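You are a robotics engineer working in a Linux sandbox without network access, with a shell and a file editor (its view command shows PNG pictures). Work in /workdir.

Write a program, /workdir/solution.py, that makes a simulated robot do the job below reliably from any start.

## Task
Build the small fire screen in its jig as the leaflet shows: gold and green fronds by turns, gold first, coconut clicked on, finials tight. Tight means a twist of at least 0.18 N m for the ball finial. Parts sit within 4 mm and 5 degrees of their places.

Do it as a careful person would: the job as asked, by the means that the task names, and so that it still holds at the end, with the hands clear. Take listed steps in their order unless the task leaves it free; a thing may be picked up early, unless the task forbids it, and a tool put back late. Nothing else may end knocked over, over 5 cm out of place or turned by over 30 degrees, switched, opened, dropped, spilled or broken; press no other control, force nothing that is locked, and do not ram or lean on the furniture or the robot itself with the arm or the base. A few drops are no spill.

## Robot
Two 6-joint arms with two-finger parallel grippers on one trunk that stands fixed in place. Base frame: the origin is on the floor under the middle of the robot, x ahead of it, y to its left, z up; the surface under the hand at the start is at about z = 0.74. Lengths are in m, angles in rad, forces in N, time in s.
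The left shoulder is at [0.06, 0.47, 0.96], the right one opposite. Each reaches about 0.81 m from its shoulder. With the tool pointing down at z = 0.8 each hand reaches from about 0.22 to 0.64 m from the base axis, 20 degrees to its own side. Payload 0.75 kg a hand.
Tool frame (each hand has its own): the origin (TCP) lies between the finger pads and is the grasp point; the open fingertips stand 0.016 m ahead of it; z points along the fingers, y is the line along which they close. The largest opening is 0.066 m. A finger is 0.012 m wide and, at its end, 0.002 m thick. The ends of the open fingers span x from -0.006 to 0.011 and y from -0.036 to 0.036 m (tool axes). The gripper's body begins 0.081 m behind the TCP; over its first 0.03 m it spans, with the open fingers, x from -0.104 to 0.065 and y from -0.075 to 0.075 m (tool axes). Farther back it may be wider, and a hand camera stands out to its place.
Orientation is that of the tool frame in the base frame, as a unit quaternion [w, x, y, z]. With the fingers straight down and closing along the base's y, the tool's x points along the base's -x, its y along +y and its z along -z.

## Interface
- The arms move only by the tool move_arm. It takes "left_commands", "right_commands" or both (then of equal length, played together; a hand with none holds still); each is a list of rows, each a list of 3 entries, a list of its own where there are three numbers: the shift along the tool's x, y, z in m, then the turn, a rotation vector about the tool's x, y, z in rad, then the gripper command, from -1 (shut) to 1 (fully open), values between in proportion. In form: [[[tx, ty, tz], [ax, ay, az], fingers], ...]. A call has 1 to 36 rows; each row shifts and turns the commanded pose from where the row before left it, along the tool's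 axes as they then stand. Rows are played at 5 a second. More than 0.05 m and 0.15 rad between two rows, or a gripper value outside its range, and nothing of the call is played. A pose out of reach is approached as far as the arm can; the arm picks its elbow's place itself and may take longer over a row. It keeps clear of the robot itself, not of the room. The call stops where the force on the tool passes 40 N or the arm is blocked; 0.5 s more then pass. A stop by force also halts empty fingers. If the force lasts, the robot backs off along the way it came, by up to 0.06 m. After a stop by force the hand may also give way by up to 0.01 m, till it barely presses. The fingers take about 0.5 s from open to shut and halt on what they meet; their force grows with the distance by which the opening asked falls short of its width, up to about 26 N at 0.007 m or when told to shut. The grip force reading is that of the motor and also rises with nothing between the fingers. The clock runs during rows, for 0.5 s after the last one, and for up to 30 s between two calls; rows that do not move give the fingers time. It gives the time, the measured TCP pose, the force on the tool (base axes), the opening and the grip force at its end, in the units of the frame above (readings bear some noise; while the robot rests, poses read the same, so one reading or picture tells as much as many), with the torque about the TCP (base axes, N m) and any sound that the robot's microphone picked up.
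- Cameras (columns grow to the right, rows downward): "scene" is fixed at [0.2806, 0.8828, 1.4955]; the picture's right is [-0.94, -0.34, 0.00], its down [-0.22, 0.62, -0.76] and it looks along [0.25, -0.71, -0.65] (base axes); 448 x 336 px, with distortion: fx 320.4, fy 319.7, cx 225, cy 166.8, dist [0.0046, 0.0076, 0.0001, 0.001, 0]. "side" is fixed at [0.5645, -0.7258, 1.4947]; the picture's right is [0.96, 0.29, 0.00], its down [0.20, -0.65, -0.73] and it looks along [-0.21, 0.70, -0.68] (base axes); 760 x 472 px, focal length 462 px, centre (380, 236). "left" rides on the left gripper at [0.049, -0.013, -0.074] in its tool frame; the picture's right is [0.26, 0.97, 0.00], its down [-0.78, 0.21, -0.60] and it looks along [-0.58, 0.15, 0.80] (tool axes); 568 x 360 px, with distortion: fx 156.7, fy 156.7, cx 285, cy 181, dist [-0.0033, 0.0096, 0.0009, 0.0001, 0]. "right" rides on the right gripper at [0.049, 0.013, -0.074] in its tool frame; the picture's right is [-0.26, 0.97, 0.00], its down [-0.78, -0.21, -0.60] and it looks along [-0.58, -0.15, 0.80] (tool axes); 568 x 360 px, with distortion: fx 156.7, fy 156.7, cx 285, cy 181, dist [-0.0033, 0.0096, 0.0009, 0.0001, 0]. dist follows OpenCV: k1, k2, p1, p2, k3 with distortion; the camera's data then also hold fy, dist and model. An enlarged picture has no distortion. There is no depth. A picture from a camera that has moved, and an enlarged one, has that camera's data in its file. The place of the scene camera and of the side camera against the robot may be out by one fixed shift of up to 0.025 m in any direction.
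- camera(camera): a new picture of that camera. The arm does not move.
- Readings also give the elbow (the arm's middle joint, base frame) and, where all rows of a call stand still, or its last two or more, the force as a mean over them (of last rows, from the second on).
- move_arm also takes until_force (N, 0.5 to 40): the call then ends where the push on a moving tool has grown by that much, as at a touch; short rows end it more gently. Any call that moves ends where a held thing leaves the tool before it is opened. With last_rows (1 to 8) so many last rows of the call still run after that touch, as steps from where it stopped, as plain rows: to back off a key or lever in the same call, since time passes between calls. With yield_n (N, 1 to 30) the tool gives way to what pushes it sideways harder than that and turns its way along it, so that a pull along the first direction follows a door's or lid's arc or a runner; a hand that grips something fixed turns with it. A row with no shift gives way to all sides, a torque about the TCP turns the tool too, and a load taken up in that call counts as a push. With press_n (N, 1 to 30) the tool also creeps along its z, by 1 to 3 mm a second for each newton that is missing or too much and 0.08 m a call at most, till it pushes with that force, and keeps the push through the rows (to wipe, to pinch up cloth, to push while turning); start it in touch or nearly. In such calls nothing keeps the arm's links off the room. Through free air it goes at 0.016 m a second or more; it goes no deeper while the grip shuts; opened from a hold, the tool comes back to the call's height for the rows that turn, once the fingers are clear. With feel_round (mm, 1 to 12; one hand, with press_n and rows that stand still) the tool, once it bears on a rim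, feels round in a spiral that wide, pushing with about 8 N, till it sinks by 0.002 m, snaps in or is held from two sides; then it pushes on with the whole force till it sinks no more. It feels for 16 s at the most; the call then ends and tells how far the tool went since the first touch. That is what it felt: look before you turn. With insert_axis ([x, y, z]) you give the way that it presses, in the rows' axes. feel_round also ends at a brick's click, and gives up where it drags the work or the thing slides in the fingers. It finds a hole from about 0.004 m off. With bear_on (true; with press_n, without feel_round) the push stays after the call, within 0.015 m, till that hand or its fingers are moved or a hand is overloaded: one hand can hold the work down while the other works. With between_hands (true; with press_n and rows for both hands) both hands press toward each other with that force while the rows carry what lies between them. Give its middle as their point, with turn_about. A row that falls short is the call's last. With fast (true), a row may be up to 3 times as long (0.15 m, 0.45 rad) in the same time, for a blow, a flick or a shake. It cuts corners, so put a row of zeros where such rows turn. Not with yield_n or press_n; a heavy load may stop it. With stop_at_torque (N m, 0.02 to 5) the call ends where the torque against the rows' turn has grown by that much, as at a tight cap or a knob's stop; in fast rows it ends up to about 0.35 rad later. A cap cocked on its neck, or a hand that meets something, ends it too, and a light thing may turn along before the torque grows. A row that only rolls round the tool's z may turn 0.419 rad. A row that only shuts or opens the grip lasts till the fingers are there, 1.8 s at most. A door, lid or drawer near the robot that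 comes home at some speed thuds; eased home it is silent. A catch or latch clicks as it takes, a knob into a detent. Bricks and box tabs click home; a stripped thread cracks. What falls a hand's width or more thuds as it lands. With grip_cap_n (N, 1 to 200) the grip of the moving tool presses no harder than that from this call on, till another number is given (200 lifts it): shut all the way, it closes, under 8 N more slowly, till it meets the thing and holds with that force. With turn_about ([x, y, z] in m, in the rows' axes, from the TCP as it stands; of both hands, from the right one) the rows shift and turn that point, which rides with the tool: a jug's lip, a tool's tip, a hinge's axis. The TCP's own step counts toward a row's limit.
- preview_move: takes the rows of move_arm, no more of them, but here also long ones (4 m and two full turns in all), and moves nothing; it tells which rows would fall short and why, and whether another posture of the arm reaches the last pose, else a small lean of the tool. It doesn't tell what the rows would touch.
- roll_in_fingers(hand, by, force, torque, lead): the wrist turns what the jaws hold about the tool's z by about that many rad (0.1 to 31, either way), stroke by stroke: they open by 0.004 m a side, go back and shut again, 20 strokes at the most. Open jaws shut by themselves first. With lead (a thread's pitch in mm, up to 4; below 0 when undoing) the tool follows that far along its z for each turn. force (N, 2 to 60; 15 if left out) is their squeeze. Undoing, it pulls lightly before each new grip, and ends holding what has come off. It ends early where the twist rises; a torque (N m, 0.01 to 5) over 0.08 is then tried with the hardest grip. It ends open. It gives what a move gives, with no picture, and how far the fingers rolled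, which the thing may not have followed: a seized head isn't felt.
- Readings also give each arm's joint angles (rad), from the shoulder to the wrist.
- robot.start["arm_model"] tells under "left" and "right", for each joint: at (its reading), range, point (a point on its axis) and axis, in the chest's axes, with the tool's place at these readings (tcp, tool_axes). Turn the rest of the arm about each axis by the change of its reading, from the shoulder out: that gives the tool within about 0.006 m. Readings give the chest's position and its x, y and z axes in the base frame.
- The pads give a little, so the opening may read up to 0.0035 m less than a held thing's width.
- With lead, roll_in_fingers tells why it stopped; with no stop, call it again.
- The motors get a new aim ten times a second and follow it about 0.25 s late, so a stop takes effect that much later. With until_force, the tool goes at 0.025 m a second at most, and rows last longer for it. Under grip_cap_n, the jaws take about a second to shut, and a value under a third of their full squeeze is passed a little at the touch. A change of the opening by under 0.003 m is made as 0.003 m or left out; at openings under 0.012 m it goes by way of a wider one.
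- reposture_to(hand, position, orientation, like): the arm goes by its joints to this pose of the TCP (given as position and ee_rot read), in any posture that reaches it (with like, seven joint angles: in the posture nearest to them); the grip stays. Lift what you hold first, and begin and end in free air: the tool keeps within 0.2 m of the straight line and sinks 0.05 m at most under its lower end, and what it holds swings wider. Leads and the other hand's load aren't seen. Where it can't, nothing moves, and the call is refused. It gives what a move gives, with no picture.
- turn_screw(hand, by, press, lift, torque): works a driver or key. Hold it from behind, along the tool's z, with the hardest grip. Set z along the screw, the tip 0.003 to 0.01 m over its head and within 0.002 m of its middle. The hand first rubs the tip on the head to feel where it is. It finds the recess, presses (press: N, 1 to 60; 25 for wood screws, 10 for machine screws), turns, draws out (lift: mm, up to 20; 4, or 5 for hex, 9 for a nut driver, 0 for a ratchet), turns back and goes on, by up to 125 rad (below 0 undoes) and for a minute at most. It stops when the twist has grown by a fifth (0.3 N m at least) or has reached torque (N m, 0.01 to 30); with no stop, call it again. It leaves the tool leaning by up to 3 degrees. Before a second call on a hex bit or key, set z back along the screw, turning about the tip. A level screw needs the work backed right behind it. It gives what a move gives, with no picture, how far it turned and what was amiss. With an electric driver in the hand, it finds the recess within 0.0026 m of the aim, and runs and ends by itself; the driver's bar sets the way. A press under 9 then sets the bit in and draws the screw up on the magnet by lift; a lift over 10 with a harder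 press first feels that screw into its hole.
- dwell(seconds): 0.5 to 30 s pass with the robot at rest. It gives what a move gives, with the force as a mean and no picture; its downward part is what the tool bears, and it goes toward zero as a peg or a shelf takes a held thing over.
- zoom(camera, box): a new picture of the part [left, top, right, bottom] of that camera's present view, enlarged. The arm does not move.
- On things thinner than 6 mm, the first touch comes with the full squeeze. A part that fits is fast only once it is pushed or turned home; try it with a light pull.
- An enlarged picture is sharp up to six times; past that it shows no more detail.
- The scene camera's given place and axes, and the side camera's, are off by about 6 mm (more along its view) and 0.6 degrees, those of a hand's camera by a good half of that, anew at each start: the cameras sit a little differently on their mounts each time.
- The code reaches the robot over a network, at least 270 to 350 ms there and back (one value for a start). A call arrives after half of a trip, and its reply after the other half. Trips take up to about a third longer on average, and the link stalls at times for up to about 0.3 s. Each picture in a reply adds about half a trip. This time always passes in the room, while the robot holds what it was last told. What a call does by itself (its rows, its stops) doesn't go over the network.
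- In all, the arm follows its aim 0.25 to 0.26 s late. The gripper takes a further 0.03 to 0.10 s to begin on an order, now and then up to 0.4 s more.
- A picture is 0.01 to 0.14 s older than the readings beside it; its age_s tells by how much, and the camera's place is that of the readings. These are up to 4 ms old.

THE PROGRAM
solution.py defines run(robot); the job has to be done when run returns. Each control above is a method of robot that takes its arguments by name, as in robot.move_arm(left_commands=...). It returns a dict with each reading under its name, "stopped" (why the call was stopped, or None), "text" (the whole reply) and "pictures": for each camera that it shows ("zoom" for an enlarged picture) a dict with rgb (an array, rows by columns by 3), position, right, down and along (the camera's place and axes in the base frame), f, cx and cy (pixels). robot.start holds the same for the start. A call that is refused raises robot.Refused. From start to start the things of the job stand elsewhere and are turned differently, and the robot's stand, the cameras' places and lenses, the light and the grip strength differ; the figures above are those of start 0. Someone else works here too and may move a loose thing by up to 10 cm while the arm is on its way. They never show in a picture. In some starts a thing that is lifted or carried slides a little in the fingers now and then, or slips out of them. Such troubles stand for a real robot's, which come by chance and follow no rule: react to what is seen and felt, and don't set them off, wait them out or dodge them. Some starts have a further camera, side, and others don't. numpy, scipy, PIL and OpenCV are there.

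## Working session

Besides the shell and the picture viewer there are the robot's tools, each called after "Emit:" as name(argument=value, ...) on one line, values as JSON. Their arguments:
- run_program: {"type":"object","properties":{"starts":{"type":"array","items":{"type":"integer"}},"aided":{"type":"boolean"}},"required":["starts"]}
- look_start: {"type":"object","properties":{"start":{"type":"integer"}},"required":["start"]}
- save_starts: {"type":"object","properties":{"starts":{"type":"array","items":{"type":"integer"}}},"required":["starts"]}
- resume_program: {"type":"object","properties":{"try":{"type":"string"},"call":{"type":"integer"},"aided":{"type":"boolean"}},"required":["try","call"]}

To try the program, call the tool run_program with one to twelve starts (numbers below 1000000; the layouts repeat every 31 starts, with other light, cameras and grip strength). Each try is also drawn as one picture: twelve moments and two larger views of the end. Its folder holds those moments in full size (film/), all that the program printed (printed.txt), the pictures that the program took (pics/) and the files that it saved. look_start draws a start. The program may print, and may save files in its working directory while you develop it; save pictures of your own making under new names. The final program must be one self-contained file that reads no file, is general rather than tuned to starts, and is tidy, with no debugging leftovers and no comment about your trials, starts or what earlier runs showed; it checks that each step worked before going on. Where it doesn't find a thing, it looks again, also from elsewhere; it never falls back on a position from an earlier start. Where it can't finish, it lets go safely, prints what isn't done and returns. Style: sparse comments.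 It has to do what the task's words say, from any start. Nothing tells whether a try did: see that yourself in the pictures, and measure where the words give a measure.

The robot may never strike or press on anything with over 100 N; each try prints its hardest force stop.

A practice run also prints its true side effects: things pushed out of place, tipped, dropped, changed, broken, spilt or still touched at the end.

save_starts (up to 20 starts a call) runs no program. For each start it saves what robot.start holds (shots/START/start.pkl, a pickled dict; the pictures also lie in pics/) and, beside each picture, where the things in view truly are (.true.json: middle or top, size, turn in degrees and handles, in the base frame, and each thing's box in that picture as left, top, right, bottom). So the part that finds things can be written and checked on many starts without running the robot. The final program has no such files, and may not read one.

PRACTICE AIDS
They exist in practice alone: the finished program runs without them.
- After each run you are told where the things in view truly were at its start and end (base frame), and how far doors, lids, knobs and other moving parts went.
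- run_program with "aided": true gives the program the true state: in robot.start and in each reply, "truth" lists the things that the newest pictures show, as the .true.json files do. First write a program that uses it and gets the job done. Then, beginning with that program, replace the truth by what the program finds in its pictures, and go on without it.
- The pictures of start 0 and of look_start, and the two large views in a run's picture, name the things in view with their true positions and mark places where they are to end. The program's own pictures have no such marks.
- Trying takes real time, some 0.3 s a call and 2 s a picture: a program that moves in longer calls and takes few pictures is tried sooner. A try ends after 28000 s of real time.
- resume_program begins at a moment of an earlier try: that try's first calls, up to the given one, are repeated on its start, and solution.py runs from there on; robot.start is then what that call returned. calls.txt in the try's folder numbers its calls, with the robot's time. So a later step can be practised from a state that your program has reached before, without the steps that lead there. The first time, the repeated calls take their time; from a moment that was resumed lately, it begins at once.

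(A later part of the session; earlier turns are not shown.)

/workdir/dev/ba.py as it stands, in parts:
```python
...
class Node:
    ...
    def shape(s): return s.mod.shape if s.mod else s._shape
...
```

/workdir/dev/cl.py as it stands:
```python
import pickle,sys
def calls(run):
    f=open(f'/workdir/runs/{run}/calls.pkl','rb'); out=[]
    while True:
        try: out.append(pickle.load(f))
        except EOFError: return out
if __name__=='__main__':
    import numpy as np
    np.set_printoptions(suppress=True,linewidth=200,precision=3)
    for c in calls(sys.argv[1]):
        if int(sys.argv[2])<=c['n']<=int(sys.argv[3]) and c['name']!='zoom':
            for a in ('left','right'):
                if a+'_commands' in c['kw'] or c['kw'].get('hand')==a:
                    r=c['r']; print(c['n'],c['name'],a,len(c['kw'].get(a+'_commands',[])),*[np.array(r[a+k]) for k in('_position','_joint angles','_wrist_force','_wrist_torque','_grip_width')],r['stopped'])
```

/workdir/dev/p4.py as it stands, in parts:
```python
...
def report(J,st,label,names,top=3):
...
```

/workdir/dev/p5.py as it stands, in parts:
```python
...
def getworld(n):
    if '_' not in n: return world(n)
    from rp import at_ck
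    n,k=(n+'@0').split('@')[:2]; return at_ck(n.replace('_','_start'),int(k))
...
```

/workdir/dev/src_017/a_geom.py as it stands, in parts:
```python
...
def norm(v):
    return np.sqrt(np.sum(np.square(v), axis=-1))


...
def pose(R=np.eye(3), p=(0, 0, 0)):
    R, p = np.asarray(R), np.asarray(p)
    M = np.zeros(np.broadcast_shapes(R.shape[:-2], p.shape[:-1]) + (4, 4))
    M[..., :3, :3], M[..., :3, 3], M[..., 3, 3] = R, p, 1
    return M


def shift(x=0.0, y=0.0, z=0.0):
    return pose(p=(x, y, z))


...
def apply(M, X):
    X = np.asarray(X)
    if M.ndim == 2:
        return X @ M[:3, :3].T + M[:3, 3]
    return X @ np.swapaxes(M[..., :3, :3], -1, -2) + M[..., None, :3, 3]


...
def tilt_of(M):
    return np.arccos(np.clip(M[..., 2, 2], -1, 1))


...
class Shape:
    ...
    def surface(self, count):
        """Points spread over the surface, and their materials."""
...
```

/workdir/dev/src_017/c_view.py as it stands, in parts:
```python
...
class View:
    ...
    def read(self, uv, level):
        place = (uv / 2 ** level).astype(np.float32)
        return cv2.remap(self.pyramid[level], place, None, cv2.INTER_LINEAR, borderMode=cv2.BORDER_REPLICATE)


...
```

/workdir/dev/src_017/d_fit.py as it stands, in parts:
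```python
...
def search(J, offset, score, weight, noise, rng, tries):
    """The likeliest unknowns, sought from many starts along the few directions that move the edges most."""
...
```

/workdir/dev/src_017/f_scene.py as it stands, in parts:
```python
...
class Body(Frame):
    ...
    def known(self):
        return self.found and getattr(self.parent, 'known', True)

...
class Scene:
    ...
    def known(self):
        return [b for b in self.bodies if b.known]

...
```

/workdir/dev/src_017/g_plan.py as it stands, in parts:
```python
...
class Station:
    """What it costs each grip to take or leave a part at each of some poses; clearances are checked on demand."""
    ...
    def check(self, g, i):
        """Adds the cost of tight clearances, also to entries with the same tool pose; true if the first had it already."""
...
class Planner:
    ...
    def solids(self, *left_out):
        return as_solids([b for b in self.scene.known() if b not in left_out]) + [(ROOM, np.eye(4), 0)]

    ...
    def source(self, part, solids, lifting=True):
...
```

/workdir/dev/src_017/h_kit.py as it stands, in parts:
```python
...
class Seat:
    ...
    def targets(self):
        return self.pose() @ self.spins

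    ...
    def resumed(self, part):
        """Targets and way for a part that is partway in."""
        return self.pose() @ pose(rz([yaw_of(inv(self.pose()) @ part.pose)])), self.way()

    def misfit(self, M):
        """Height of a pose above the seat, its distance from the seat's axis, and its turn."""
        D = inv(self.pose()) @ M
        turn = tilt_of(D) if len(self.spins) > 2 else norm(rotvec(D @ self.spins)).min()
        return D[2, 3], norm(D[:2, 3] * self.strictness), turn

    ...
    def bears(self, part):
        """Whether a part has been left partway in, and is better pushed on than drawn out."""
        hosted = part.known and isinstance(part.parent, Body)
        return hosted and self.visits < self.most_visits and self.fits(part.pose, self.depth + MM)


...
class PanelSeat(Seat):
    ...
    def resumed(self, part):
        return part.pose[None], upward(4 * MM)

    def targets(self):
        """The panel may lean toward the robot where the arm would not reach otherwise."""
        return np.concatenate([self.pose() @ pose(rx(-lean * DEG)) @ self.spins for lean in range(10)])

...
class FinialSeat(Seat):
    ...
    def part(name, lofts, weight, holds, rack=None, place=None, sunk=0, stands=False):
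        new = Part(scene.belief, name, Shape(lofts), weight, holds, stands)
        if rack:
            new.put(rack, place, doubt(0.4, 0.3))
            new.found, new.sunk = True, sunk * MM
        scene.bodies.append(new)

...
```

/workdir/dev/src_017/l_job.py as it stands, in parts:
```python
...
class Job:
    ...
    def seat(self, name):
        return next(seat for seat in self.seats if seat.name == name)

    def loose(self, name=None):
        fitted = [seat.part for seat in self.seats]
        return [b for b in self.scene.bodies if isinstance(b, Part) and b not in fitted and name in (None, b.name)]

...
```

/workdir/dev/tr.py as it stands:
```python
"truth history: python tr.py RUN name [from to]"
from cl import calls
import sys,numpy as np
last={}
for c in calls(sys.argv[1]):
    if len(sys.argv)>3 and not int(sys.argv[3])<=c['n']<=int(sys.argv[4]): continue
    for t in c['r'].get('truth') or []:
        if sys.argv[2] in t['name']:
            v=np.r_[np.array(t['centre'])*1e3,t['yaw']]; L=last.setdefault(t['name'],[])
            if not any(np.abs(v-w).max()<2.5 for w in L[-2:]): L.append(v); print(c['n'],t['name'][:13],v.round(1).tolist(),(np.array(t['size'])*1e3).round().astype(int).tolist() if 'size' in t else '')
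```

```bash
cd /workdir; ./lr 017_start107 108 150 150 | awk '!(/look/ && seen[$1]++)' | head -42; ./lr 017_start95 738 750 170 | head -12
```

```text
108 glide 0 [-0.2 -0.3 -0.3] [-0.1 0.1 0.1] [0.3 0.6 -4.9] [-0.01 -0.16 -0.01] 
110 look foot [dl] [1. 1.5 -0.2] [0.2 -0.2 0.8] foot:0.93/1458 foot rack:0.97/3492 green rac:0.97/308
112 travel right 3 41 [-1.9 0.6 -3.] [-0.9 0.3 -0.] [1.29 0.58 1.61 -1.73 1.32 0.62]
114 travel left 2 39 [0. 0.8 -1.4] [0.2 -0.2 0.3] [-0.65 0.36 2.04 -2.08 1.1 -2.15]
116 look foot [ld] [1.7 1.2 1.8] [0.5 -0.1 -0.2] foot:0.96/2044 rail rack:1.00/72 jig:0.97/1000
117 glide 0.0 [-0.5 0.9 -1.] [-0.2 0.1 0.2] [-1.2 2. 1.5] [-0.09 0. -0.07] 
118 grip foot 12.6 12.8
120 glide 0.0 [0. 0.9 1.6] [0.2 -0.2 0.1] [2. 4. -2.6] [0. 0. 0.09] 
121 travel right 2 24 [1.4 -1.4 0.1] [0.1 -0.3 0.1] [0.12 -0.98 2.33 0.47 1.14 -0.73]
123 travel left 3 45 [-0.3 -2.3 -1.] [0.1 0.2 -0.3] [-0.59 0.61 1.46 0.67 0.61 -0.92]
126 look foot [lsr] [4.7 -6.9 3.] [-4.3 -3.7 -1.] foot:0.12/1869 jig:0.92/2094
127 look foot [lsrd] [6.1 -4.8 0.9] [-2.4 -5.6 -1.9] foot:0.14/1953 jig:0.94/2765
127 lean 0.25 False [-0.48 1.08 0.45 0.1 1.63 -0.12]
128 glide 0.0 [1.9 3. -0.7] [0.1 0.1 0.4] [-4.9 4.4 -2.6] [-0.02 -0.17 -0.02] 
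130 look foot [ls] [-0.2 0.3 -0.1] [0.3 -0.3 0.2] foot:0.07/1428 jig:0.90/1846
131 look foot [lsr] [-0.5 0.3 -0.2] [0.4 0. 0.3] foot:0.06/1833 jig:0.87/2484
131 misfit [27.1 23.88 16.76] [23.7 -3.3 27.1] [-4.5 -16.1 0.9]
131 TROUBLE the left arm cannot follow a straight line
132 -- call 132
132 plan foot [1.96] ['fit left at [-6, 2, 82] tilt 180>18 lee -0.24 0.08 q4 0.0 0.9']
133 travel left 3 32 [-1.4 0.2 -0.4] [0.5 0.3 0.2] [-0.5 0.67 1.25 0.16 0.93 2.97]
136 look foot [lsr] [-2. 0.4 -0.7] [-0. 1.4 -0.2] foot:0.89/1758 jig:0.94/3340
137 glide 0.0 [-2.6 0.8 -6.5] [0.3 0.5 -0.4] [1.5 -0.8 -1.3] [0.06 0.09 0.01] 
139 look foot [ls] [0.1 0.1 0.3] [0.1 -0.3 0.] foot:0.93/1381 jig:0.95/2613
140 glide 0.0 [-0.4 -1.6 1.8] [-0.2 0.1 0.] [2.6 -1.7 -5.] [0.05 -0.01 -0.01] 
141 glide 0.0 [-0.6 0.8 -1.3] [0.1 -0.1 -0.1] [-2.6 0.6 -2.1] [-0.05 -0.05 -0.07] 
142 glide 0 [0.5 -0.4 2.6] [-0.3 -0.2 0.] [-4.2 2.3 -1.6] [0.1 0.07 0.] 
142 level 0 19.6
143 glide -3 [-0.9 -0.2 0.2] [0.1 0. 0.1] [-0.9 1.1 -2.] [-0.04 -0.01 0.04] 
143 level 0 13.6
144 glide -3 [-0.4 -0.5 0.7] [0.1 0. 0.1] [-0.4 -0.7 -0.8] [0.07 0.13 0.02] 
144 level 0 5.1
145 glide -3 [0.2 -0. 1.1] [-0.2 0.2 0.1] [0.1 0.3 -1.2] [0.09 0.06 0.01] 
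145 level 0 1.1
146 glide -3 [0.3 0. 0.7] [-0.1 0.1 0.1] [-0.4 0.6 0.9] [0.06 -0.01 0.05] 
146 level 0 0.7
147 glide 0.0 [0.5 -0.4 -0.] [0.1 -0.2 0.1] [4.2 -1.9 -3.8] [0.01 0.12 0.] 
149 look foot [ls] [-0.2 -0.1 -0.1] [-0.2 -0.1 -0.] foot:0.95/1252 jig:0.95/2174
149 misfit [0.61 0.56 0.31] [0.5 -0.2 0.6] [-0.1 -0.3 0.1]
738 grip plain rail 21.2 21.8
738 TROUBLE the right arm cannot follow a straight line
738 -- call 738
740 travel right 3 43 [-0.8 -1.4 -1.6] [-0.2 0.4 -0.] [0.15 -0.97 2.33 0.42 1.2 -0.67]
740 review socketed rail
743 look socketed rail [lsr] [-0. 0.3 0.2] [-0. 0.4 0.] socketed :0.95/2425 foot:0.92/717 jig:0.79/2944
744 -- call 744
747 look panel [lsd] [-0.2 0.3 -0.8] [0. -0.2 -0.] panel:0.91/1493 upright:0.94/1404 foot:0.81/106 jig:0.91/526 upright:0.87/839 foot:0.95/82 socketed :0.89/785
747 look panel [lsd] [1. 0.7 -1.1] [0.2 -0.5 0.2] panel:0.91/1482 upright:0.93/1408 foot:0.81/106 jig:0.91/526 upright:0.87/835 foot:0.95/82 socketed :0.91/794
747 look panel [lsd] [-0.9 -0.6 -0.8] [0.1 -0. 0.1] panel:0.90/1509 upright:0.93/1401 foot:0.81/110 jig:0.91/520 upright:0.89/844 foot:0.95/82 socketed :0.89/796
747 look panel [lsd] [1.4 -0.8 -1.6] [0.3 0.1 1.3] panel:0.67/1574 upright:0.93/1416 foot:0.81/106 jig:0.90/532 upright:0.82/871 foot:0.95/82 socketed :0.86/846
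747 look panel [lsd] [-1. -1. -0.5] [0.1 -0.1 0.1] panel:0.88/1687 upright:0.95/1393 foot:0.81/110 jig:0.90/526 upright:0.90/831 foot:0.95/82 socketed :0.87/818
```

```bash
cd /workdir; grep "^\[73[0-8] " runs/017_start95/log.txt | grep -v "look panel" | cut -c1-210; cd dev; cat > t.py <<'E'
from cl import calls
for c in calls('017_start95'):
    if 734<=c['n']<=738 and c['name']=='move_arm': print(c['r']['right_joint angles'],c['r']['right_position'])
E
python t.py; grep -n "^LOWEST\|^HIGHEST\|ELBOW_OFFSET =\|ELBOW_OFFSET," ../src/e_arm.py | head -3
```

```text
[731 1182s c98]   glide 0.0 [ 0.7 -1.6 -0.1]mm [-0.2 -0.2  0.1]deg [ 2.7 -1.5 -0.2] [-0.03 -0.07  0.04] 
[731 1182s c101] plan plain rail [15.16] ['fit right at [0, -30, 12] tilt 38>36 lee 0.06 0.24 q4 0.3 1.1']
[732 1190s c101] travel left 2 21 [-0.1 -1.5 -0.4]mm [-0.3 -0.   0.1]deg [-0.15 -0.96  2.33 -0.49  1.16  0.68]
[734 1199s c101] travel right 2 40 [-1.7 -0.1 -0.2]mm [ 0.  -0.3  0.5]deg [ 1.15  0.38  2.06 -1.22  0.28 -2.62]
[736 1199s c101] look plain rail ['right', 'left'] [-1.   0.8  2. ]mm [0.  3.2 0.1]deg plain rai:0.93/2700 rail rack:0.99/1599 f:0.91/348 f:0.49/488
[737 1202s c101]   glide 0.0 [-0.  -0.7 -1.5]mm [-0.1 -0.  -0.2]deg [-0.8 -2.8  1.9] [-0.03 -0.03 -0.05] 
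[738 1204s c101] grip plain rail 21.2 21.8
[738 1204s c101] TROUBLE the right arm cannot follow a straight line
[738 1204s c101] --  call 738
[1.154, 0.379, 0.0, 2.059, -1.216, 0.281, -2.618] [0.2977, -0.0615, 0.829]
[1.105, 0.524, 0.0, 1.939, -1.084, 0.222, -2.752] [0.3177, -0.0443, 0.792]
[1.101, 0.525, 0.0, 1.937, -1.094, 0.215, -2.742] [0.3188, -0.0432, 0.7924]
3:UPPER_ARM, ELBOW_OFFSET, FOREARM, HAND = 0.30585, 0.19595, 0.3, 0.19974
4:LOWEST = np.array([-3.05, -1.81, 0.04, -3.05, -1.83, -3.05])
5:HIGHEST = np.array([3.05, 1.22, 3.1, 3.05, 2.19, 3.05])
```

```bash
cd /workdir; grep "TROUBLE\|=====\|SKIP" runs/017_start118/log.txt | sed -E 's/^\[([0-9]+) [0-9]+s c[0-9]+\]/\1/' | cut -c1-90 | uniq -f1 -c | head -50
```

```text
      1 40 ===== survey call 40
      1 48 TROUBLE the left arm does not reach
      1 59 TROUBLE the trunk is not where it was expected
      1 108 ===== foot call 108
      1 138 ===== foot call 138
      1 173 ===== socketed rail call 173
      1 216 ===== trunk call 216
      1 248 ===== drooping gold frond call 248
      1 280 ===== drooping green frond call 280
      1 313 ===== arching gold frond call 313
      1 370 ===== arching green frond call 370
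      1 370 TROUBLE no grip brings the rising gold frond to its place
      1 378 TROUBLE a move was stopped: the rising gold frond slipped out
     16 386 TROUBLE no grip brings the rising gold frond to its place
      1 387 TROUBLE giving up on the rising gold frond
      1 387 SKIP rising gold frond
      1 408 TROUBLE a move was stopped: the upright slipped out
      1 567 TROUBLE the upright cannot be found
      1 621 ===== upright call 621
     18 621 TROUBLE no grip brings the upright to its place
      1 621 TROUBLE giving up on the upright
```

```bash
cd /workdir; ./lr 017_start118 40 62 190 | awk '!(/look/ && seen[$1]++)' | head -16; ./lr 017_start118 370 408 200 | grep -v "no grip\|inf inf inf\|-- call" | awk '!(/look/ && seen[$1]++)' | head -30; cd dev; python tr.py 017_start118 "rising gold" | head; python tr.py 017_start118 "copper up" 395 420 | head -8
```

```text
40 ===== survey call 40
40 plan trunk [inf inf inf] []
40 aside trunk ['lay down left at [0, 30, 125] tilt 32>34 lee 0.05 0.31 q4 1.5 0.5'] [array([0.36, 0.54, 0.75])]
41 travel left 3 29 [-1.8 -0.8 -0.4] [-0.3 -0.1 0.2] [-0.51 1.15 0.6 0.51 1.59 2.52]
43 look trunk [ds] [-0.8 -0.5 -0.2] [-0.4 -0.1 0.1] trunk:0.80/1244 gold rack:0.90/2037 jig:0.87/2492
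44 glide 0.0 [-0. -0.5 -0.1] [0.2 0. 0.1] [0.1 -0.9 4.4] [-0.04 0.1 0.01] 
45 grip trunk 6.7 7.2
46 glide 0 [-0.3 -1.6 -0.3] [-0. -0.1 0.3] [2.2 -1.3 -4.] [-0.01 -0.22 -0.06] 
48 look trunk [ds] [1.6 -2.8 -1.2] [-11.4 -1.6 2.] trunk:0.88/1356 gold rack:0.93/2138 jig:0.86/2151
48 TROUBLE the left arm does not reach
49 -- call 49
49 aside trunk ['lay down left at [-2, 29, 124] tilt 180>6 lee -0.24 0.62 q4 0.0 0.9'] [array([0.55, 0.69, 0.75])]
51 travel left 4 52 [0.3 -3. 0.3] [-0.7 -0.1 -0.4] [0.47 0.55 1.73 0.12 0.92 0.34]
52 look trunk [d] [2.8 1.5 -5.6] [2.2 -1.7 0.2] trunk:0.96/521 panel rac:1.00/669
53 glide 0.0 [-0.7 0.8 1.] [0.1 -0.2 -0.1] [-0.8 0.3 1.2] [-0.05 -0.06 -0.02] 
55 glide 0.0 [-0.5 -0.2 1.2] [-0.2 -0. -0.1] [0.6 -0.3 -2.9] [0.05 -0.09 -0.07] 
370 ===== arching green frond call 370
370 plan rising gold frond [inf inf] []
370 plan rising gold frond [inf 60.62] ['hand over left at [-12, 76, 28] tilt 32>94 lee 0.07 0.52 q4 0.7 1.4', 'keep right at [0, 0, 7] tilt 72>77 lee 0.67 0.58 q4 1.0 1.4']
371 travel right 2 25 [-1.1 0.2 -1.] [-0.1 0.2 0.2] [0.09 -1. 2.34 0.55 1.16 -0.81]
372 travel left 2 21 [-2.1 -0.7 -0.5] [-0.3 -0.1 0.1] [-0.31 0.96 1. -0.03 0.62 0.28]
374 look rising gold frond [ld] [-0.1 -0.2 -0.3] [-0. 0.9 -0.3] rising go:0.83/2040 easel:1.00/1121 jig:0.86/1478
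375 glide 0.0 [-0.3 -0.8 0.7] [0.1 0.2 -0.3] [-6.6 2. 1.5] [-0.02 -0.06 0.01] 
376 glide 0.0 [1.3 -0.8 6.7] [0.1 -0.3 -0.1] [-3.9 1.3 6.7] [-0.09 0.31 -0.1] 
377 grip rising gold frond 25.7 24.3
378 STOP move_arm stopped in row 4 (left hand): the held thing left the tool; the coanded pose is now the measured one
378 TROUBLE a move was stopped: the rising gold frond slipped out
379 travel left 3 25 [3.7 -0.5 -6.1] [0.7 1.8 -0.3] [-0.16 -0.95 2.32 -0.43 1.17 0.67]
386 find rising gold frond [array([0.89, 1798.57])] [(2.2, [664, 318, 750]), (1.8, [656, 317, 758]), (1.6, [731, 259, 749]), (1.6, [731, 262, 748]), (1.6, [724, 264, 752]), (1.4, [737, 256, 746])]
386 plan rising gold frond [inf inf] []
387 plan rising gold frond [inf inf] []
387 plan rising gold frond [inf inf] []
387 plan rising gold frond [inf inf] []
387 plan rising gold frond [inf inf] []
387 plan rising gold frond [inf inf] []
387 plan rising gold frond [inf inf] []
387 plan rising gold frond [inf inf] []
387 plan rising gold frond [inf inf] []
387 plan rising gold frond [inf inf] []
387 plan rising gold frond [inf inf] []
387 plan rising gold frond [inf inf] []
387 plan rising gold frond [inf inf] []
387 plan rising gold frond [inf inf] []
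387 plan rising gold frond [inf inf] []
387 plan rising gold frond [inf inf] []
387 TROUBLE giving up on the rising gold frond
0 rising gold f [703.0, 281.0, 742.0, 152.0] [124, 25, 41]
377 rising gold f [703.0, 277.0, 742.0, 154.0] [124, 25, 41]
378 rising gold f [703.0, 287.0, 742.0, 160.0] [124, 25, 41]
395 copper uprigh [582.0, -315.0, 912.0, -90.0] [22, 22, 235]
395 copper uprigh [630.0, -370.0, 875.0, -90.0] [22, 22, 235]
396 copper uprigh [407.0, 86.0, 1112.0, -70.0] [22, 22, 235]
408 copper uprigh [248.0, 161.0, 377.0, 68.0] [22, 22, 235]
408 copper uprigh [630.0, -370.0, 875.0, -90.0] [22, 22, 235]
409 copper uprigh [780.0, -30.0, 11.0, -9.0] [22, 22, 235]
410 copper uprigh [789.0, -32.0, 11.0, -9.0] [22, 22, 235]
410 copper uprigh [630.0, -370.0, 875.0, -90.0] [22, 22, 235]
```

```bash
cd /workdir; cat > dev/sl.py <<'E'
import sys,re,glob,os
from cl import calls
import numpy as np
for f in sorted(glob.glob(f'/workdir/runs/{sys.argv[1]}_start*/log.txt')):
    run=f.split('/')[-2]; L=open(f).read().split('\n'); grips=[(int(re.match(r'\[(\d+) (\d+)',l)[1]),int(re.match(r'\[(\d+) (\d+)',l)[2]),l.split('grip ')[1].rsplit(' ',2)[0]) for l in L if re.search(r'\] grip ',l)]
    ev=[(int(m[1]),int(m[2])) for l in L if 'STOP' in l and 'left the tool' in l for m in [re.match(r'\[(\d+) (\d+)',l)]]
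    ev+=[(int(m[1]),int(m[2])) for l in L if 'slipped out' in l and 'TROUBLE' in l for m in [re.match(r'\[(\d+) (\d+)',l)] if int(m[1]) not in [e[0] for e in ev]]
    out=[]
    if ev:
        C={c['n']:c for c in calls(run)}
        for n,t in sorted(ev):
            g=[g for g in grips if g[0]<=n]
            if not g or n not in C: continue
            g=g[-1]; h=[k for k in C[g[0]]['kw'] if 'commands' in k][0].split('_')[0]
            p0,p1=(np.array(C[k]['r'][h+'_position']) for k in(g[0],n))
            out.append(f"{g[2][:12]}@{n} +{t-g[1]}s d{np.linalg.norm(p1-p0)*1e3:.0f} x{p1[0]:.2f} z{p1[2]:.2f};")
    print(run[:3],run[9:],len(grips),*out)
E
cd dev; python sl.py '01[3-7]' | awk 'NF>3{print} NF==3{n++; g+=$3} END{print n,"runs without,",g,"grips"}' | cut -c1-260
```

```text
015 45 9 arching gold@266 +2s d29 x0.56 z0.85;
015 46 37 plain rail@856 +2s d28 x0.37 z0.83; finial@983 +1s d31 x0.31 z0.80; finial@1022 +6s d177 x0.40 z0.95;
015 47 26 trunk@213 +6s d97 x0.39 z0.85;
015 48 11 arching gree@358 +2s d29 x0.53 z0.85;
015 50 15 coconut@548 +40s d397 x0.47 z0.99;
016 46 14 rising gold @346 +1s d0 x0.29 z1.05; rising gold @348 +8s d0 x0.29 z1.05;
016 48 28 arching gold@272 +3s d28 x0.54 z0.86; rising green@429 +0s d0 x0.27 z1.00;
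016 54 24 upright gree@588 +2s d14 x0.38 z0.81; upright gree@589 +4s d167 x0.40 z0.95;
016 55 28 rising gold @426 +13s d228 x0.53 z0.97; coconut@750 +58s d22 x0.50 z1.03; coconut@850 +123s d24 x0.50 z1.03; coconut@979 +162s d48 x0.47 z1.03;
016 57 14 rising gold @369 +16s d92 x0.48 z1.01;
016 58 30 trunk@55 +8s d285 x0.46 z0.88; trunk@191 +2s d31 x0.36 z0.79;
016 59 28 rising gold @392 +1s d1 x0.36 z1.02; rising gold @394 +10s d1 x0.36 z1.02; rising green@475 +1s d0 x0.36 z1.05; rising green@477 +9s d0 x0.36 z1.05; upright gold@561 +2s d16 x0.43 z0.80; upright gold@721 +2s d17 x0.37 z0.80;
016 60 30 trunk@170 +2s d31 x0.36 z0.81; rising green@415 +2s d0 x0.35 z0.99; rising green@417 +7s d1 x0.35 z0.99; rising green@435 +3s d30 x0.38 z0.81; coconut@655 +3s d29 x0.33 z0.79; plain rail@1714 +135s d407 x0.33 z1.18;
016 61 22 rising green@400 +1s d1 x0.38 z1.03; rising green@402 +7s d1 x0.38 z1.03; upright gold@492 +3s d21 x0.40 z0.81; upright gold@685 +2s d21 x0.37 z0.81;
016 63 17 rising green@410 +2s d1 x0.38 z1.03; rising green@412 +11s d1 x0.38 z1.03;
016 72 20 rising green@437 +1s d2 x0.26 z1.01; rising green@439 +9s d2 x0.26 z1.01;
017 103 28 plain rail@951 +6s d38 x0.61 z0.82;
017 118 18 rising gold @378 +2s d18 x0.71 z0.78; upright@408 +13s d195 x0.37 z0.91;
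017 95 26 plain rail@890 +123s d197 x0.52 z1.09;
017 97 34 socketed rai@135 +3s d49 x0.46 z0.84;
16 runs without, 337 grips
```

```bash
cd /workdir; ./lr 017_start118 387 408 210 | grep -v "no grip\|inf inf\|-- call" | awk '!(/look/ && seen[$1]++)' | head -30; grep -h "plan upright \[" runs/017*/log.txt | grep "hand over\|lay down" | sed -E 's/^\[[^]]*\] plan upright//; s/ lee [-0-9.]+ [-0-9.]+ q4 [-0-9.]+ [-0-9.]+//g' | cut -c1-160 | head -12
```

```text
387 TROUBLE giving up on the rising gold frond
387 SKIP rising gold frond
387 plan upright [7.41] ['hand over right at [0, 0, 180] tilt 72>74 lee 0.74 0.40 q4 1.0 0.6', 'fit left at [0, 0, 50] tilt 70>73 lee 0.74 0.53 q4 1.2 1.0']
387 plan upright [7.66] ['hand over right at [0, 0, 180] tilt 15>32 lee 0.35 0.52 q4 1.2 1.3', 'fit left at [0, 0, 90] tilt 77>82 lee 0.55 0.39 q4 0.8 1.4']
388 travel right 2 28 [0. 0.7 -1.5] [0.2 0.1 0.1] [-0.14 0.41 1.9 1.63 1.03 0.81]
390 look upright [rd] [-0.5 -1.1 -0.5] [-0.6 0.2 -1.7] upright:0.90/1741 foot rack:0.99/1635
391 glide 0.0 [0.1 -0.4 0.2] [0.3 -0.3 -0.1] [-3.1 0.2 1.5] [0.03 -0.02 0.11] 
392 grip upright 20.4 21.6
393 glide 2 [0.9 -0.1 2.1] [0.3 -0.3 -0.4] [1.1 -0.2 -4.3] [0.03 0.01 -0.02] 
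395 look upright [rd] [-0.2 -1.1 0.2] [-0.2 0.3 0.7] upright:0.85/1778 foot rack:0.99/1155
396 travel right 3 24 [-0.6 -1.2 -0.3] [0.3 -0. -0.4] [0.86 0.4 1.09 0.94 0.57 2.15]
397 travel left 2 25 [2.2 -0.4 -8.4] [0. 0.9 0.1] [-0.38 0.32 1.65 -1.3 1.32 -1.31]
399 look upright [rd] [-0.8 1.6 -0.5] [0. 0.2 -1.1] upright:0.86/1567 rail rack:0.82/112
400 glide 0.0 [0.7 0.6 -5.4] [0. 0.6 -0.] [-3.1 1.5 0.3] [0. 0.01 -0.1] 
401 glide 0.0 [0.9 0.4 -4.5] [0. 0.5 -0.] [2.3 -0.3 -1.9] [-0.04 0.05 -0.02] 
402 glide 0.0 [0.6 0.8 -2.5] [0.2 0.3 -0.] [1.2 -0.4 -1.8] [-0.05 0.07 -0.08] 
403 glide 0.0 [0.8 0.3 0.8] [0. -0.2 0.2] [1.9 -0.6 -1.] [0. -0.02 -0.08] 
404 grip upright 20.6 21.6
406 glide 0.0 [1.6 -2.5 0.5] [0.1 0.1 -0.] [3.8 4.2 0.6] [0.03 0.07 0.05] 
407 travel right 2 28 [0.3 -1.7 1.6] [0.1 0.2 0.] [0.06 -1. 2.33 0.57 1.17 -0.84]
408 STOP move_arm stopped in row 9 (left hand): the held thing left the tool; the coanded pose is now the measured one
408 TROUBLE a move was stopped: the upright slipped out
 [7.31] ['hand over right at [0, 0, 180] tilt 57>58', 'fit left at [0, 0, 90] tilt 90>83']
 [7.47] ['hand over right at [0, 0, 180] tilt 69>100', 'fit left at [0, 0, 90] tilt 100>83']
 [7.26] ['hand over right at [0, 0, 180] tilt 25>29', 'fit left at [0, 0, 90] tilt 96>83']
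 [7.29] ['hand over right at [0, 0, 90] tilt 70>64', 'fit left at [0, 0, 180] tilt 101>98']
 [7.24] ['hand over right at [0, 0, 90] tilt 72>76', 'fit left at [0, 0, 180] tilt 27>25']
 [7.31] ['hand over right at [0, 0, 180] tilt 58>57', 'fit left at [0, 0, 50] tilt 72>72']
 [7.12] ['hand over right at [0, 0, 180] tilt 63>64', 'fit left at [0, 0, 90] tilt 81>83']
 [7.4] ['hand over right at [0, 0, 180] tilt 12>39', 'fit left at [0, 0, 90] tilt 81>83']
 [7.42] ['hand over right at [0, 0, 90] tilt 84>93', 'fit left at [0, 0, 180] tilt 106>77']
 [7.54] ['hand over right at [0, 0, 90] tilt 70>92', 'fit left at [0, 0, 180] tilt 42>37']
 [7.4] ['hand over right at [0, 0, 180] tilt 45>40', 'fit left at [0, 0, 50] tilt 63>61']
 [7.45] ['hand over right at [0, 0, 180] tilt 36>36', 'fit left at [0, 0, 50] tilt 73>72']
```

```bash
cd /workdir; grep "TROUBLE\|=====\|SKIP\|review\|panel lean" runs/017_start121/log.txt | sed -E 's/^\[([0-9]+) [0-9]+s c[0-9]+\]/\1/' | cut -c1-90 | uniq -f1 -c | awk '$2>700' | head -24; cd dev; cat > t.py <<'E'
from p4 import *
J=getworld('017_116@-1'); P=J.planner; part=J.loose('plain rail')[0]; seat=J.seats[16]
print(part.known,part.parent.name if hasattr(part.parent,'name') else part.parent,np.array(seat.misfit(part.pose))*(1e3,1e3,57),seat.bears(part),seat.visits,part.sunk,[a.held for a in J.arms])
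names=[b.name for b in J.scene.known() if b is not part]+['room']
t,w=seat.resumed(part); src=P.source(part,P.solids(part),False); report(J,src,'src',names,2)
report(J,Station(P,part,src.grips,t,w,src.solids),'goal',names,2)
report(J,Station(P,part,src.grips,seat.targets(),w,src.solids),'goal',names,2)
E
python t.py 2>&1 | cut -c1-250; grep "plan plain" ../runs/017_start116/log.txt | head -3 | cut -c1-220
```

```text
      1 730 ===== upright call 730
      1 799   panel lean -8.4 abs -12.6 rail 2.6 base 1.1
      1 800 ===== panel call 800
      1 804   panel lean -8.4 abs -10.8 rail -0.4 base 0.2
      1 816   panel lean -11.0 abs -14.4 rail -2.1 base 0.8
      1 820   panel lean -10.9 abs -13.5 rail -1.9 base -0.0
      1 832   panel lean -10.9 abs -13.5 rail -1.2 base 0.1
      1 836   panel lean -11.4 abs -14.4 rail -2.1 base 0.6
      1 850 TROUBLE a move was stopped: stopped in row 7 (left hand): the force on the tool passed
      1 853   panel lean -10.6 abs -14.0 rail -1.7 base 0.5
      1 858   panel lean -10.7 abs -13.5 rail -1.0 base 0.1
      1 870   panel lean -10.8 abs -14.6 rail -2.6 base 1.0
      1 874   panel lean -10.8 abs -14.4 rail -2.5 base 0.8
      1 889 TROUBLE the plain rail has moved
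      1 891 review rail rack
      1 905   panel lean -10.8 abs -15.2 rail -0.9 base 1.4
      1 909   panel lean -10.7 abs -14.5 rail -1.2 base 0.9
      1 921   panel lean -10.7 abs -15.5 rail -2.4 base 2.1
      1 925   panel lean -10.8 abs -14.4 rail -2.6 base 0.9
      1 939 TROUBLE the hand is blocked at the plain rail
      1 940 review rail rack
      1 954   panel lean -10.7 abs -15.7 rail -4.7 base 2.5
      1 958   panel lean -10.7 abs -14.2 rail -1.9 base 0.8
      1 970   panel lean -14.0 abs -17.1 rail -2.3 base 0.2
True upright [11.13  3.16  4.85] True 0 0.034 [None, None]
src L reach 6785 ok 91 / 1500 | 3.6 at [ 0 15 12] z [ 0.07 -0.59 -0.81] lee 0.17 | 3.9 at [ 0 15 12] z [ 0.21 -0.68 -0.71] lee 0.41 
src R reach 3701 ok 20 / 1500 | 7.4 at [  0 -30  12] z [ 0.48  0.48 -0.74] lee 0.08 | 9.3 at [  0 -45  12] z [ 0.45  0.57 -0.69] lee 0.28 
goal L reach 6409 ok 56 / 1500 | 6.8 at [ 0 15 12] z [ 0.15 -0.5  -0.85] lee 0.22 | 7.8 at [ 0 30 12] z [ 0.33 -0.51 -0.79] lee 0.43 
goal R reach 3285 ok 17 / 1500 | 7.5 at [  0 -30  12] z [ 0.53  0.48 -0.7 ] lee 0.22 | 7.6 at [  0 -30  12] z [ 0.43  0.57 -0.7 ] lee 0.21 
goal L reach 12953 ok 60 / 1500 | 6.4 at [  0 -30  12] z [ 0.15 -0.59 -0.79] lee 0.33 | 6.6 at [ 0 30 12] z [ 0.15 -0.59 -0.79] lee 0.33 
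goal R reach 6290 ok 13 / 1500 | 8.2 at [ 0 30 12] z [ 0.52  0.49 -0.7 ] lee 0.22 | 8.7 at [  0 -30  12] z [ 0.52  0.49 -0.7 ] lee 0.21 
[740 1198s c102] plan plain rail [12.86] ['fit left at [0, 30, 12] tilt 49>50 lee 0.18 0.51 q4 0.5 0.7']
[841 1352s c115] plan plain rail [] []
[848 1364s c124] plan plain rail [] []
```

```bash
cd /workdir; grep -h "plan panel" runs/01[67]*/log.txt | grep -v "\[\]" | sed -E 's/^\[[^]]*\] plan panel//' | cut -c1-120 | awk '!seen[$0]++' | head -14; ls runs/017_start94/ck_* | sort -t_ -k3 -n | awk '{print NR-1, $0}' | sed -n 17,22p; cat dev/ed.py | head -20
```

```text
 [2.88] ['fit left at [0, 0, 198] tilt 45>48 lee 0.25 0.36 q4 0.4 1.3']
 [6.19] ['fit left at [0, 0, 198] tilt 39>42 lee 0.18 0.24 q4 0.4 1.3']
 [4.87] ['fit left at [0, 0, 198] tilt 43>44 lee 0.19 0.35 q4 0.4 1.2']
 [2.] ['fit left at [0, 0, 198] tilt 41>42 lee 0.48 0.46 q4 0.7 1.3']
 [14.54] ['fit left at [-10, 0, 198] tilt 45>46 lee 0.35 0.14 q4 0.5 1.4']
 [1.91] ['fit left at [0, 0, 198] tilt 38>38 lee 0.36 0.46 q4 0.6 1.2']
 [30.05] ['fit left at [-20, 0, 198] tilt 43>40 lee 0.12 0.15 q4 0.3 1.3']
 [8.23] ['fit left at [0, 0, 198] tilt 42>43 lee 0.12 0.23 q4 0.3 1.3']
 [11.13] ['fit left at [0, 0, 198] tilt 45>44 lee 0.24 0.14 q4 0.4 1.3']
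 [632.42    inf    inf] ['fit left at [-140, 0, 198] tilt 38>38 lee 0.24 0.41 q4 0.4 1.2']
 [632.68    inf    inf] ['fit left at [-140, 0, 198] tilt 38>38 lee 0.24 0.43 q4 0.4 1.2']
 [635.15    inf    inf] ['fit left at [-140, 0, 198] tilt 23>24 lee 0.57 0.28 q4 0.8 1.4']
 [633.89    inf    inf] ['fit left at [-140, 0, 198] tilt 23>24 lee 0.56 0.28 q4 0.8 1.3']
 [634.4   inf   inf] ['fit left at [-140, 0, 198] tilt 41>41 lee 0.16 0.45 q4 0.4 1.1']
16 runs/017_start94/ck_505_848.3.pkl
17 runs/017_start94/ck_566_933.2.pkl
18 runs/017_start94/ck_571_943.0.pkl
19 runs/017_start94/ck_598_979.8.pkl
20 runs/017_start94/ck_610_1001.2.pkl
21 runs/017_start94/ck_648_1074.5.pkl
def sub(f,*pairs):
    f='/workdir/src/'+f+'.py' if '/' not in f else f; s=open(f).read()
    for a,b in zip(pairs[::2],pairs[1::2]):
        if isinstance(a,tuple):
            i=s.index(a[0]); j=s.index(a[1],i+1) if a[1] else len(s); s=s[:i]+b+s[j:]
        else:
            assert a in s,('missing',a); s=s.replace(a,b)
    open(f,'w').write(s)
```

```bash
cd /workdir/dev; cat > t.py <<'E'
from p4 import *
for w in ('017_94@22',):
    J=getworld(w); P=J.planner; seat=J.seats[15]; part=J.loose('panel')[0]; print([s.name for s in J.seats if not s.part][0],part.pose[:3,3],part.pose[:3,0])
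    part.holds=[Hold(at(x,0,198.4),4.8,(0,180),(0,7),0) for x in range(-50,51,10)]; part.__dict__.pop('grasps',None)
    names=[b.name for b in J.scene.known() if b is not part]+['room']
    src=P.source(part,P.solids(part)); G=src.grips
    T=np.concatenate([seat.pose()@pose(rx(-l*DEG))@seat.spins for l in range(16)])
    goal=Station(P,part,G,T,seat.way(),src.solids)
    g=np.flatnonzero(np.isfinite(src.cost[:,0])); src.check(g,0*g); print('src ok',np.isfinite(src.cost[:,0]).sum(), sorted({int(tilt_of(part.pose@G.pose[k]@pose(rx(np.pi)))/DEG) for k in np.flatnonzero(np.isfinite(src.cost[:,0])&(np.abs(G.point[:,0])<.025))}))
    g,i=np.nonzero(np.isfinite(goal.cost)); goal.check(g,i)
    for arm in (0,1):
      for x in range(-50,51,10):
        m=(np.abs(G.point[:,0]-x*MM)<1e-4)&(G.arm==arm); a=np.isfinite(goal.cost)&m[:,None]; b=a&np.isfinite(src.cost)
        f=lambda a:(np.flatnonzero(a.any(0))[0]//2,[int(180-tilt_of(T[0]@G.pose[k])/DEG) for k in np.flatnonzero(a[:,np.flatnonzero(a.any(0))[0]])][:4]) if a.any() else None
        print(arm,x,f(a),f(b))
    X=part.shape.surface(3000)[0]
    for l in range(6,15,2): print(l,[round(float(gap([s for s,n in zip(src.solids,names) if 'frond' in n or 'coco' in n],apply(shift(z=h)@T[2*l],X)[None],0,.03)[0]*1e3),1) for h in (.01,.025)])
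E
python t.py 2>&1 | cut -c1-200 | sed 's/np.int64//g'
```

```text
(no output)
```

```bash
cd /workdir/dev; sed -i 's/g,i=np.nonzero(np.isfinite(goal.cost)); goal.check(g,i)/g,i=np.nonzero(np.isfinite(goal.cost)); [goal.check(g[k:k+100],i[k:k+100]) for k in range(0,len(g),100)]/' t.py; python -u t.py 2>&1 | cut -c1-200 | sed 's/np.int64//g'
```

```text
panel [0.52 0.44 0.76] [1.   0.04 0.  ]
src ok 659 [1, 3, 6, 8, 9, 11, 12, 14, 15, 17, 18, 20, 21, 24, 27, 30, 33, 36, 39, 42, 45]
0 -50 ((5), [44]) ((5), [44])
0 -40 ((8), [41, 44, 41, 41]) ((8), [41, 44, 41, 41])
0 -30 ((11), [41, 38, 41, 44]) ((11), [41, 38, 41, 44])
0 -20 ((11), [44, 41, 41, 44]) ((11), [44, 41, 41, 44])
0 -10 None None
0 0 None None
0 10 None None
0 20 ((11), [42, 45, 48, 45]) None
0 30 ((11), [39, 42, 45, 48]) None
0 40 ((8), [42, 42, 45, 42]) None
0 50 ((5), [45]) None
1 -50 None None
1 -40 None None
1 -30 None None
1 -20 None None
1 -10 None None
1 0 None None
1 10 None None
1 20 None None
1 30 None None
1 40 None None
1 50 None None
6 [9.1, 9.5]
8 [2.3, 2.5]
10 [-0.3, -0.5]
12 [-1.9, -0.2]
14 [-3.2, -1.9]
```

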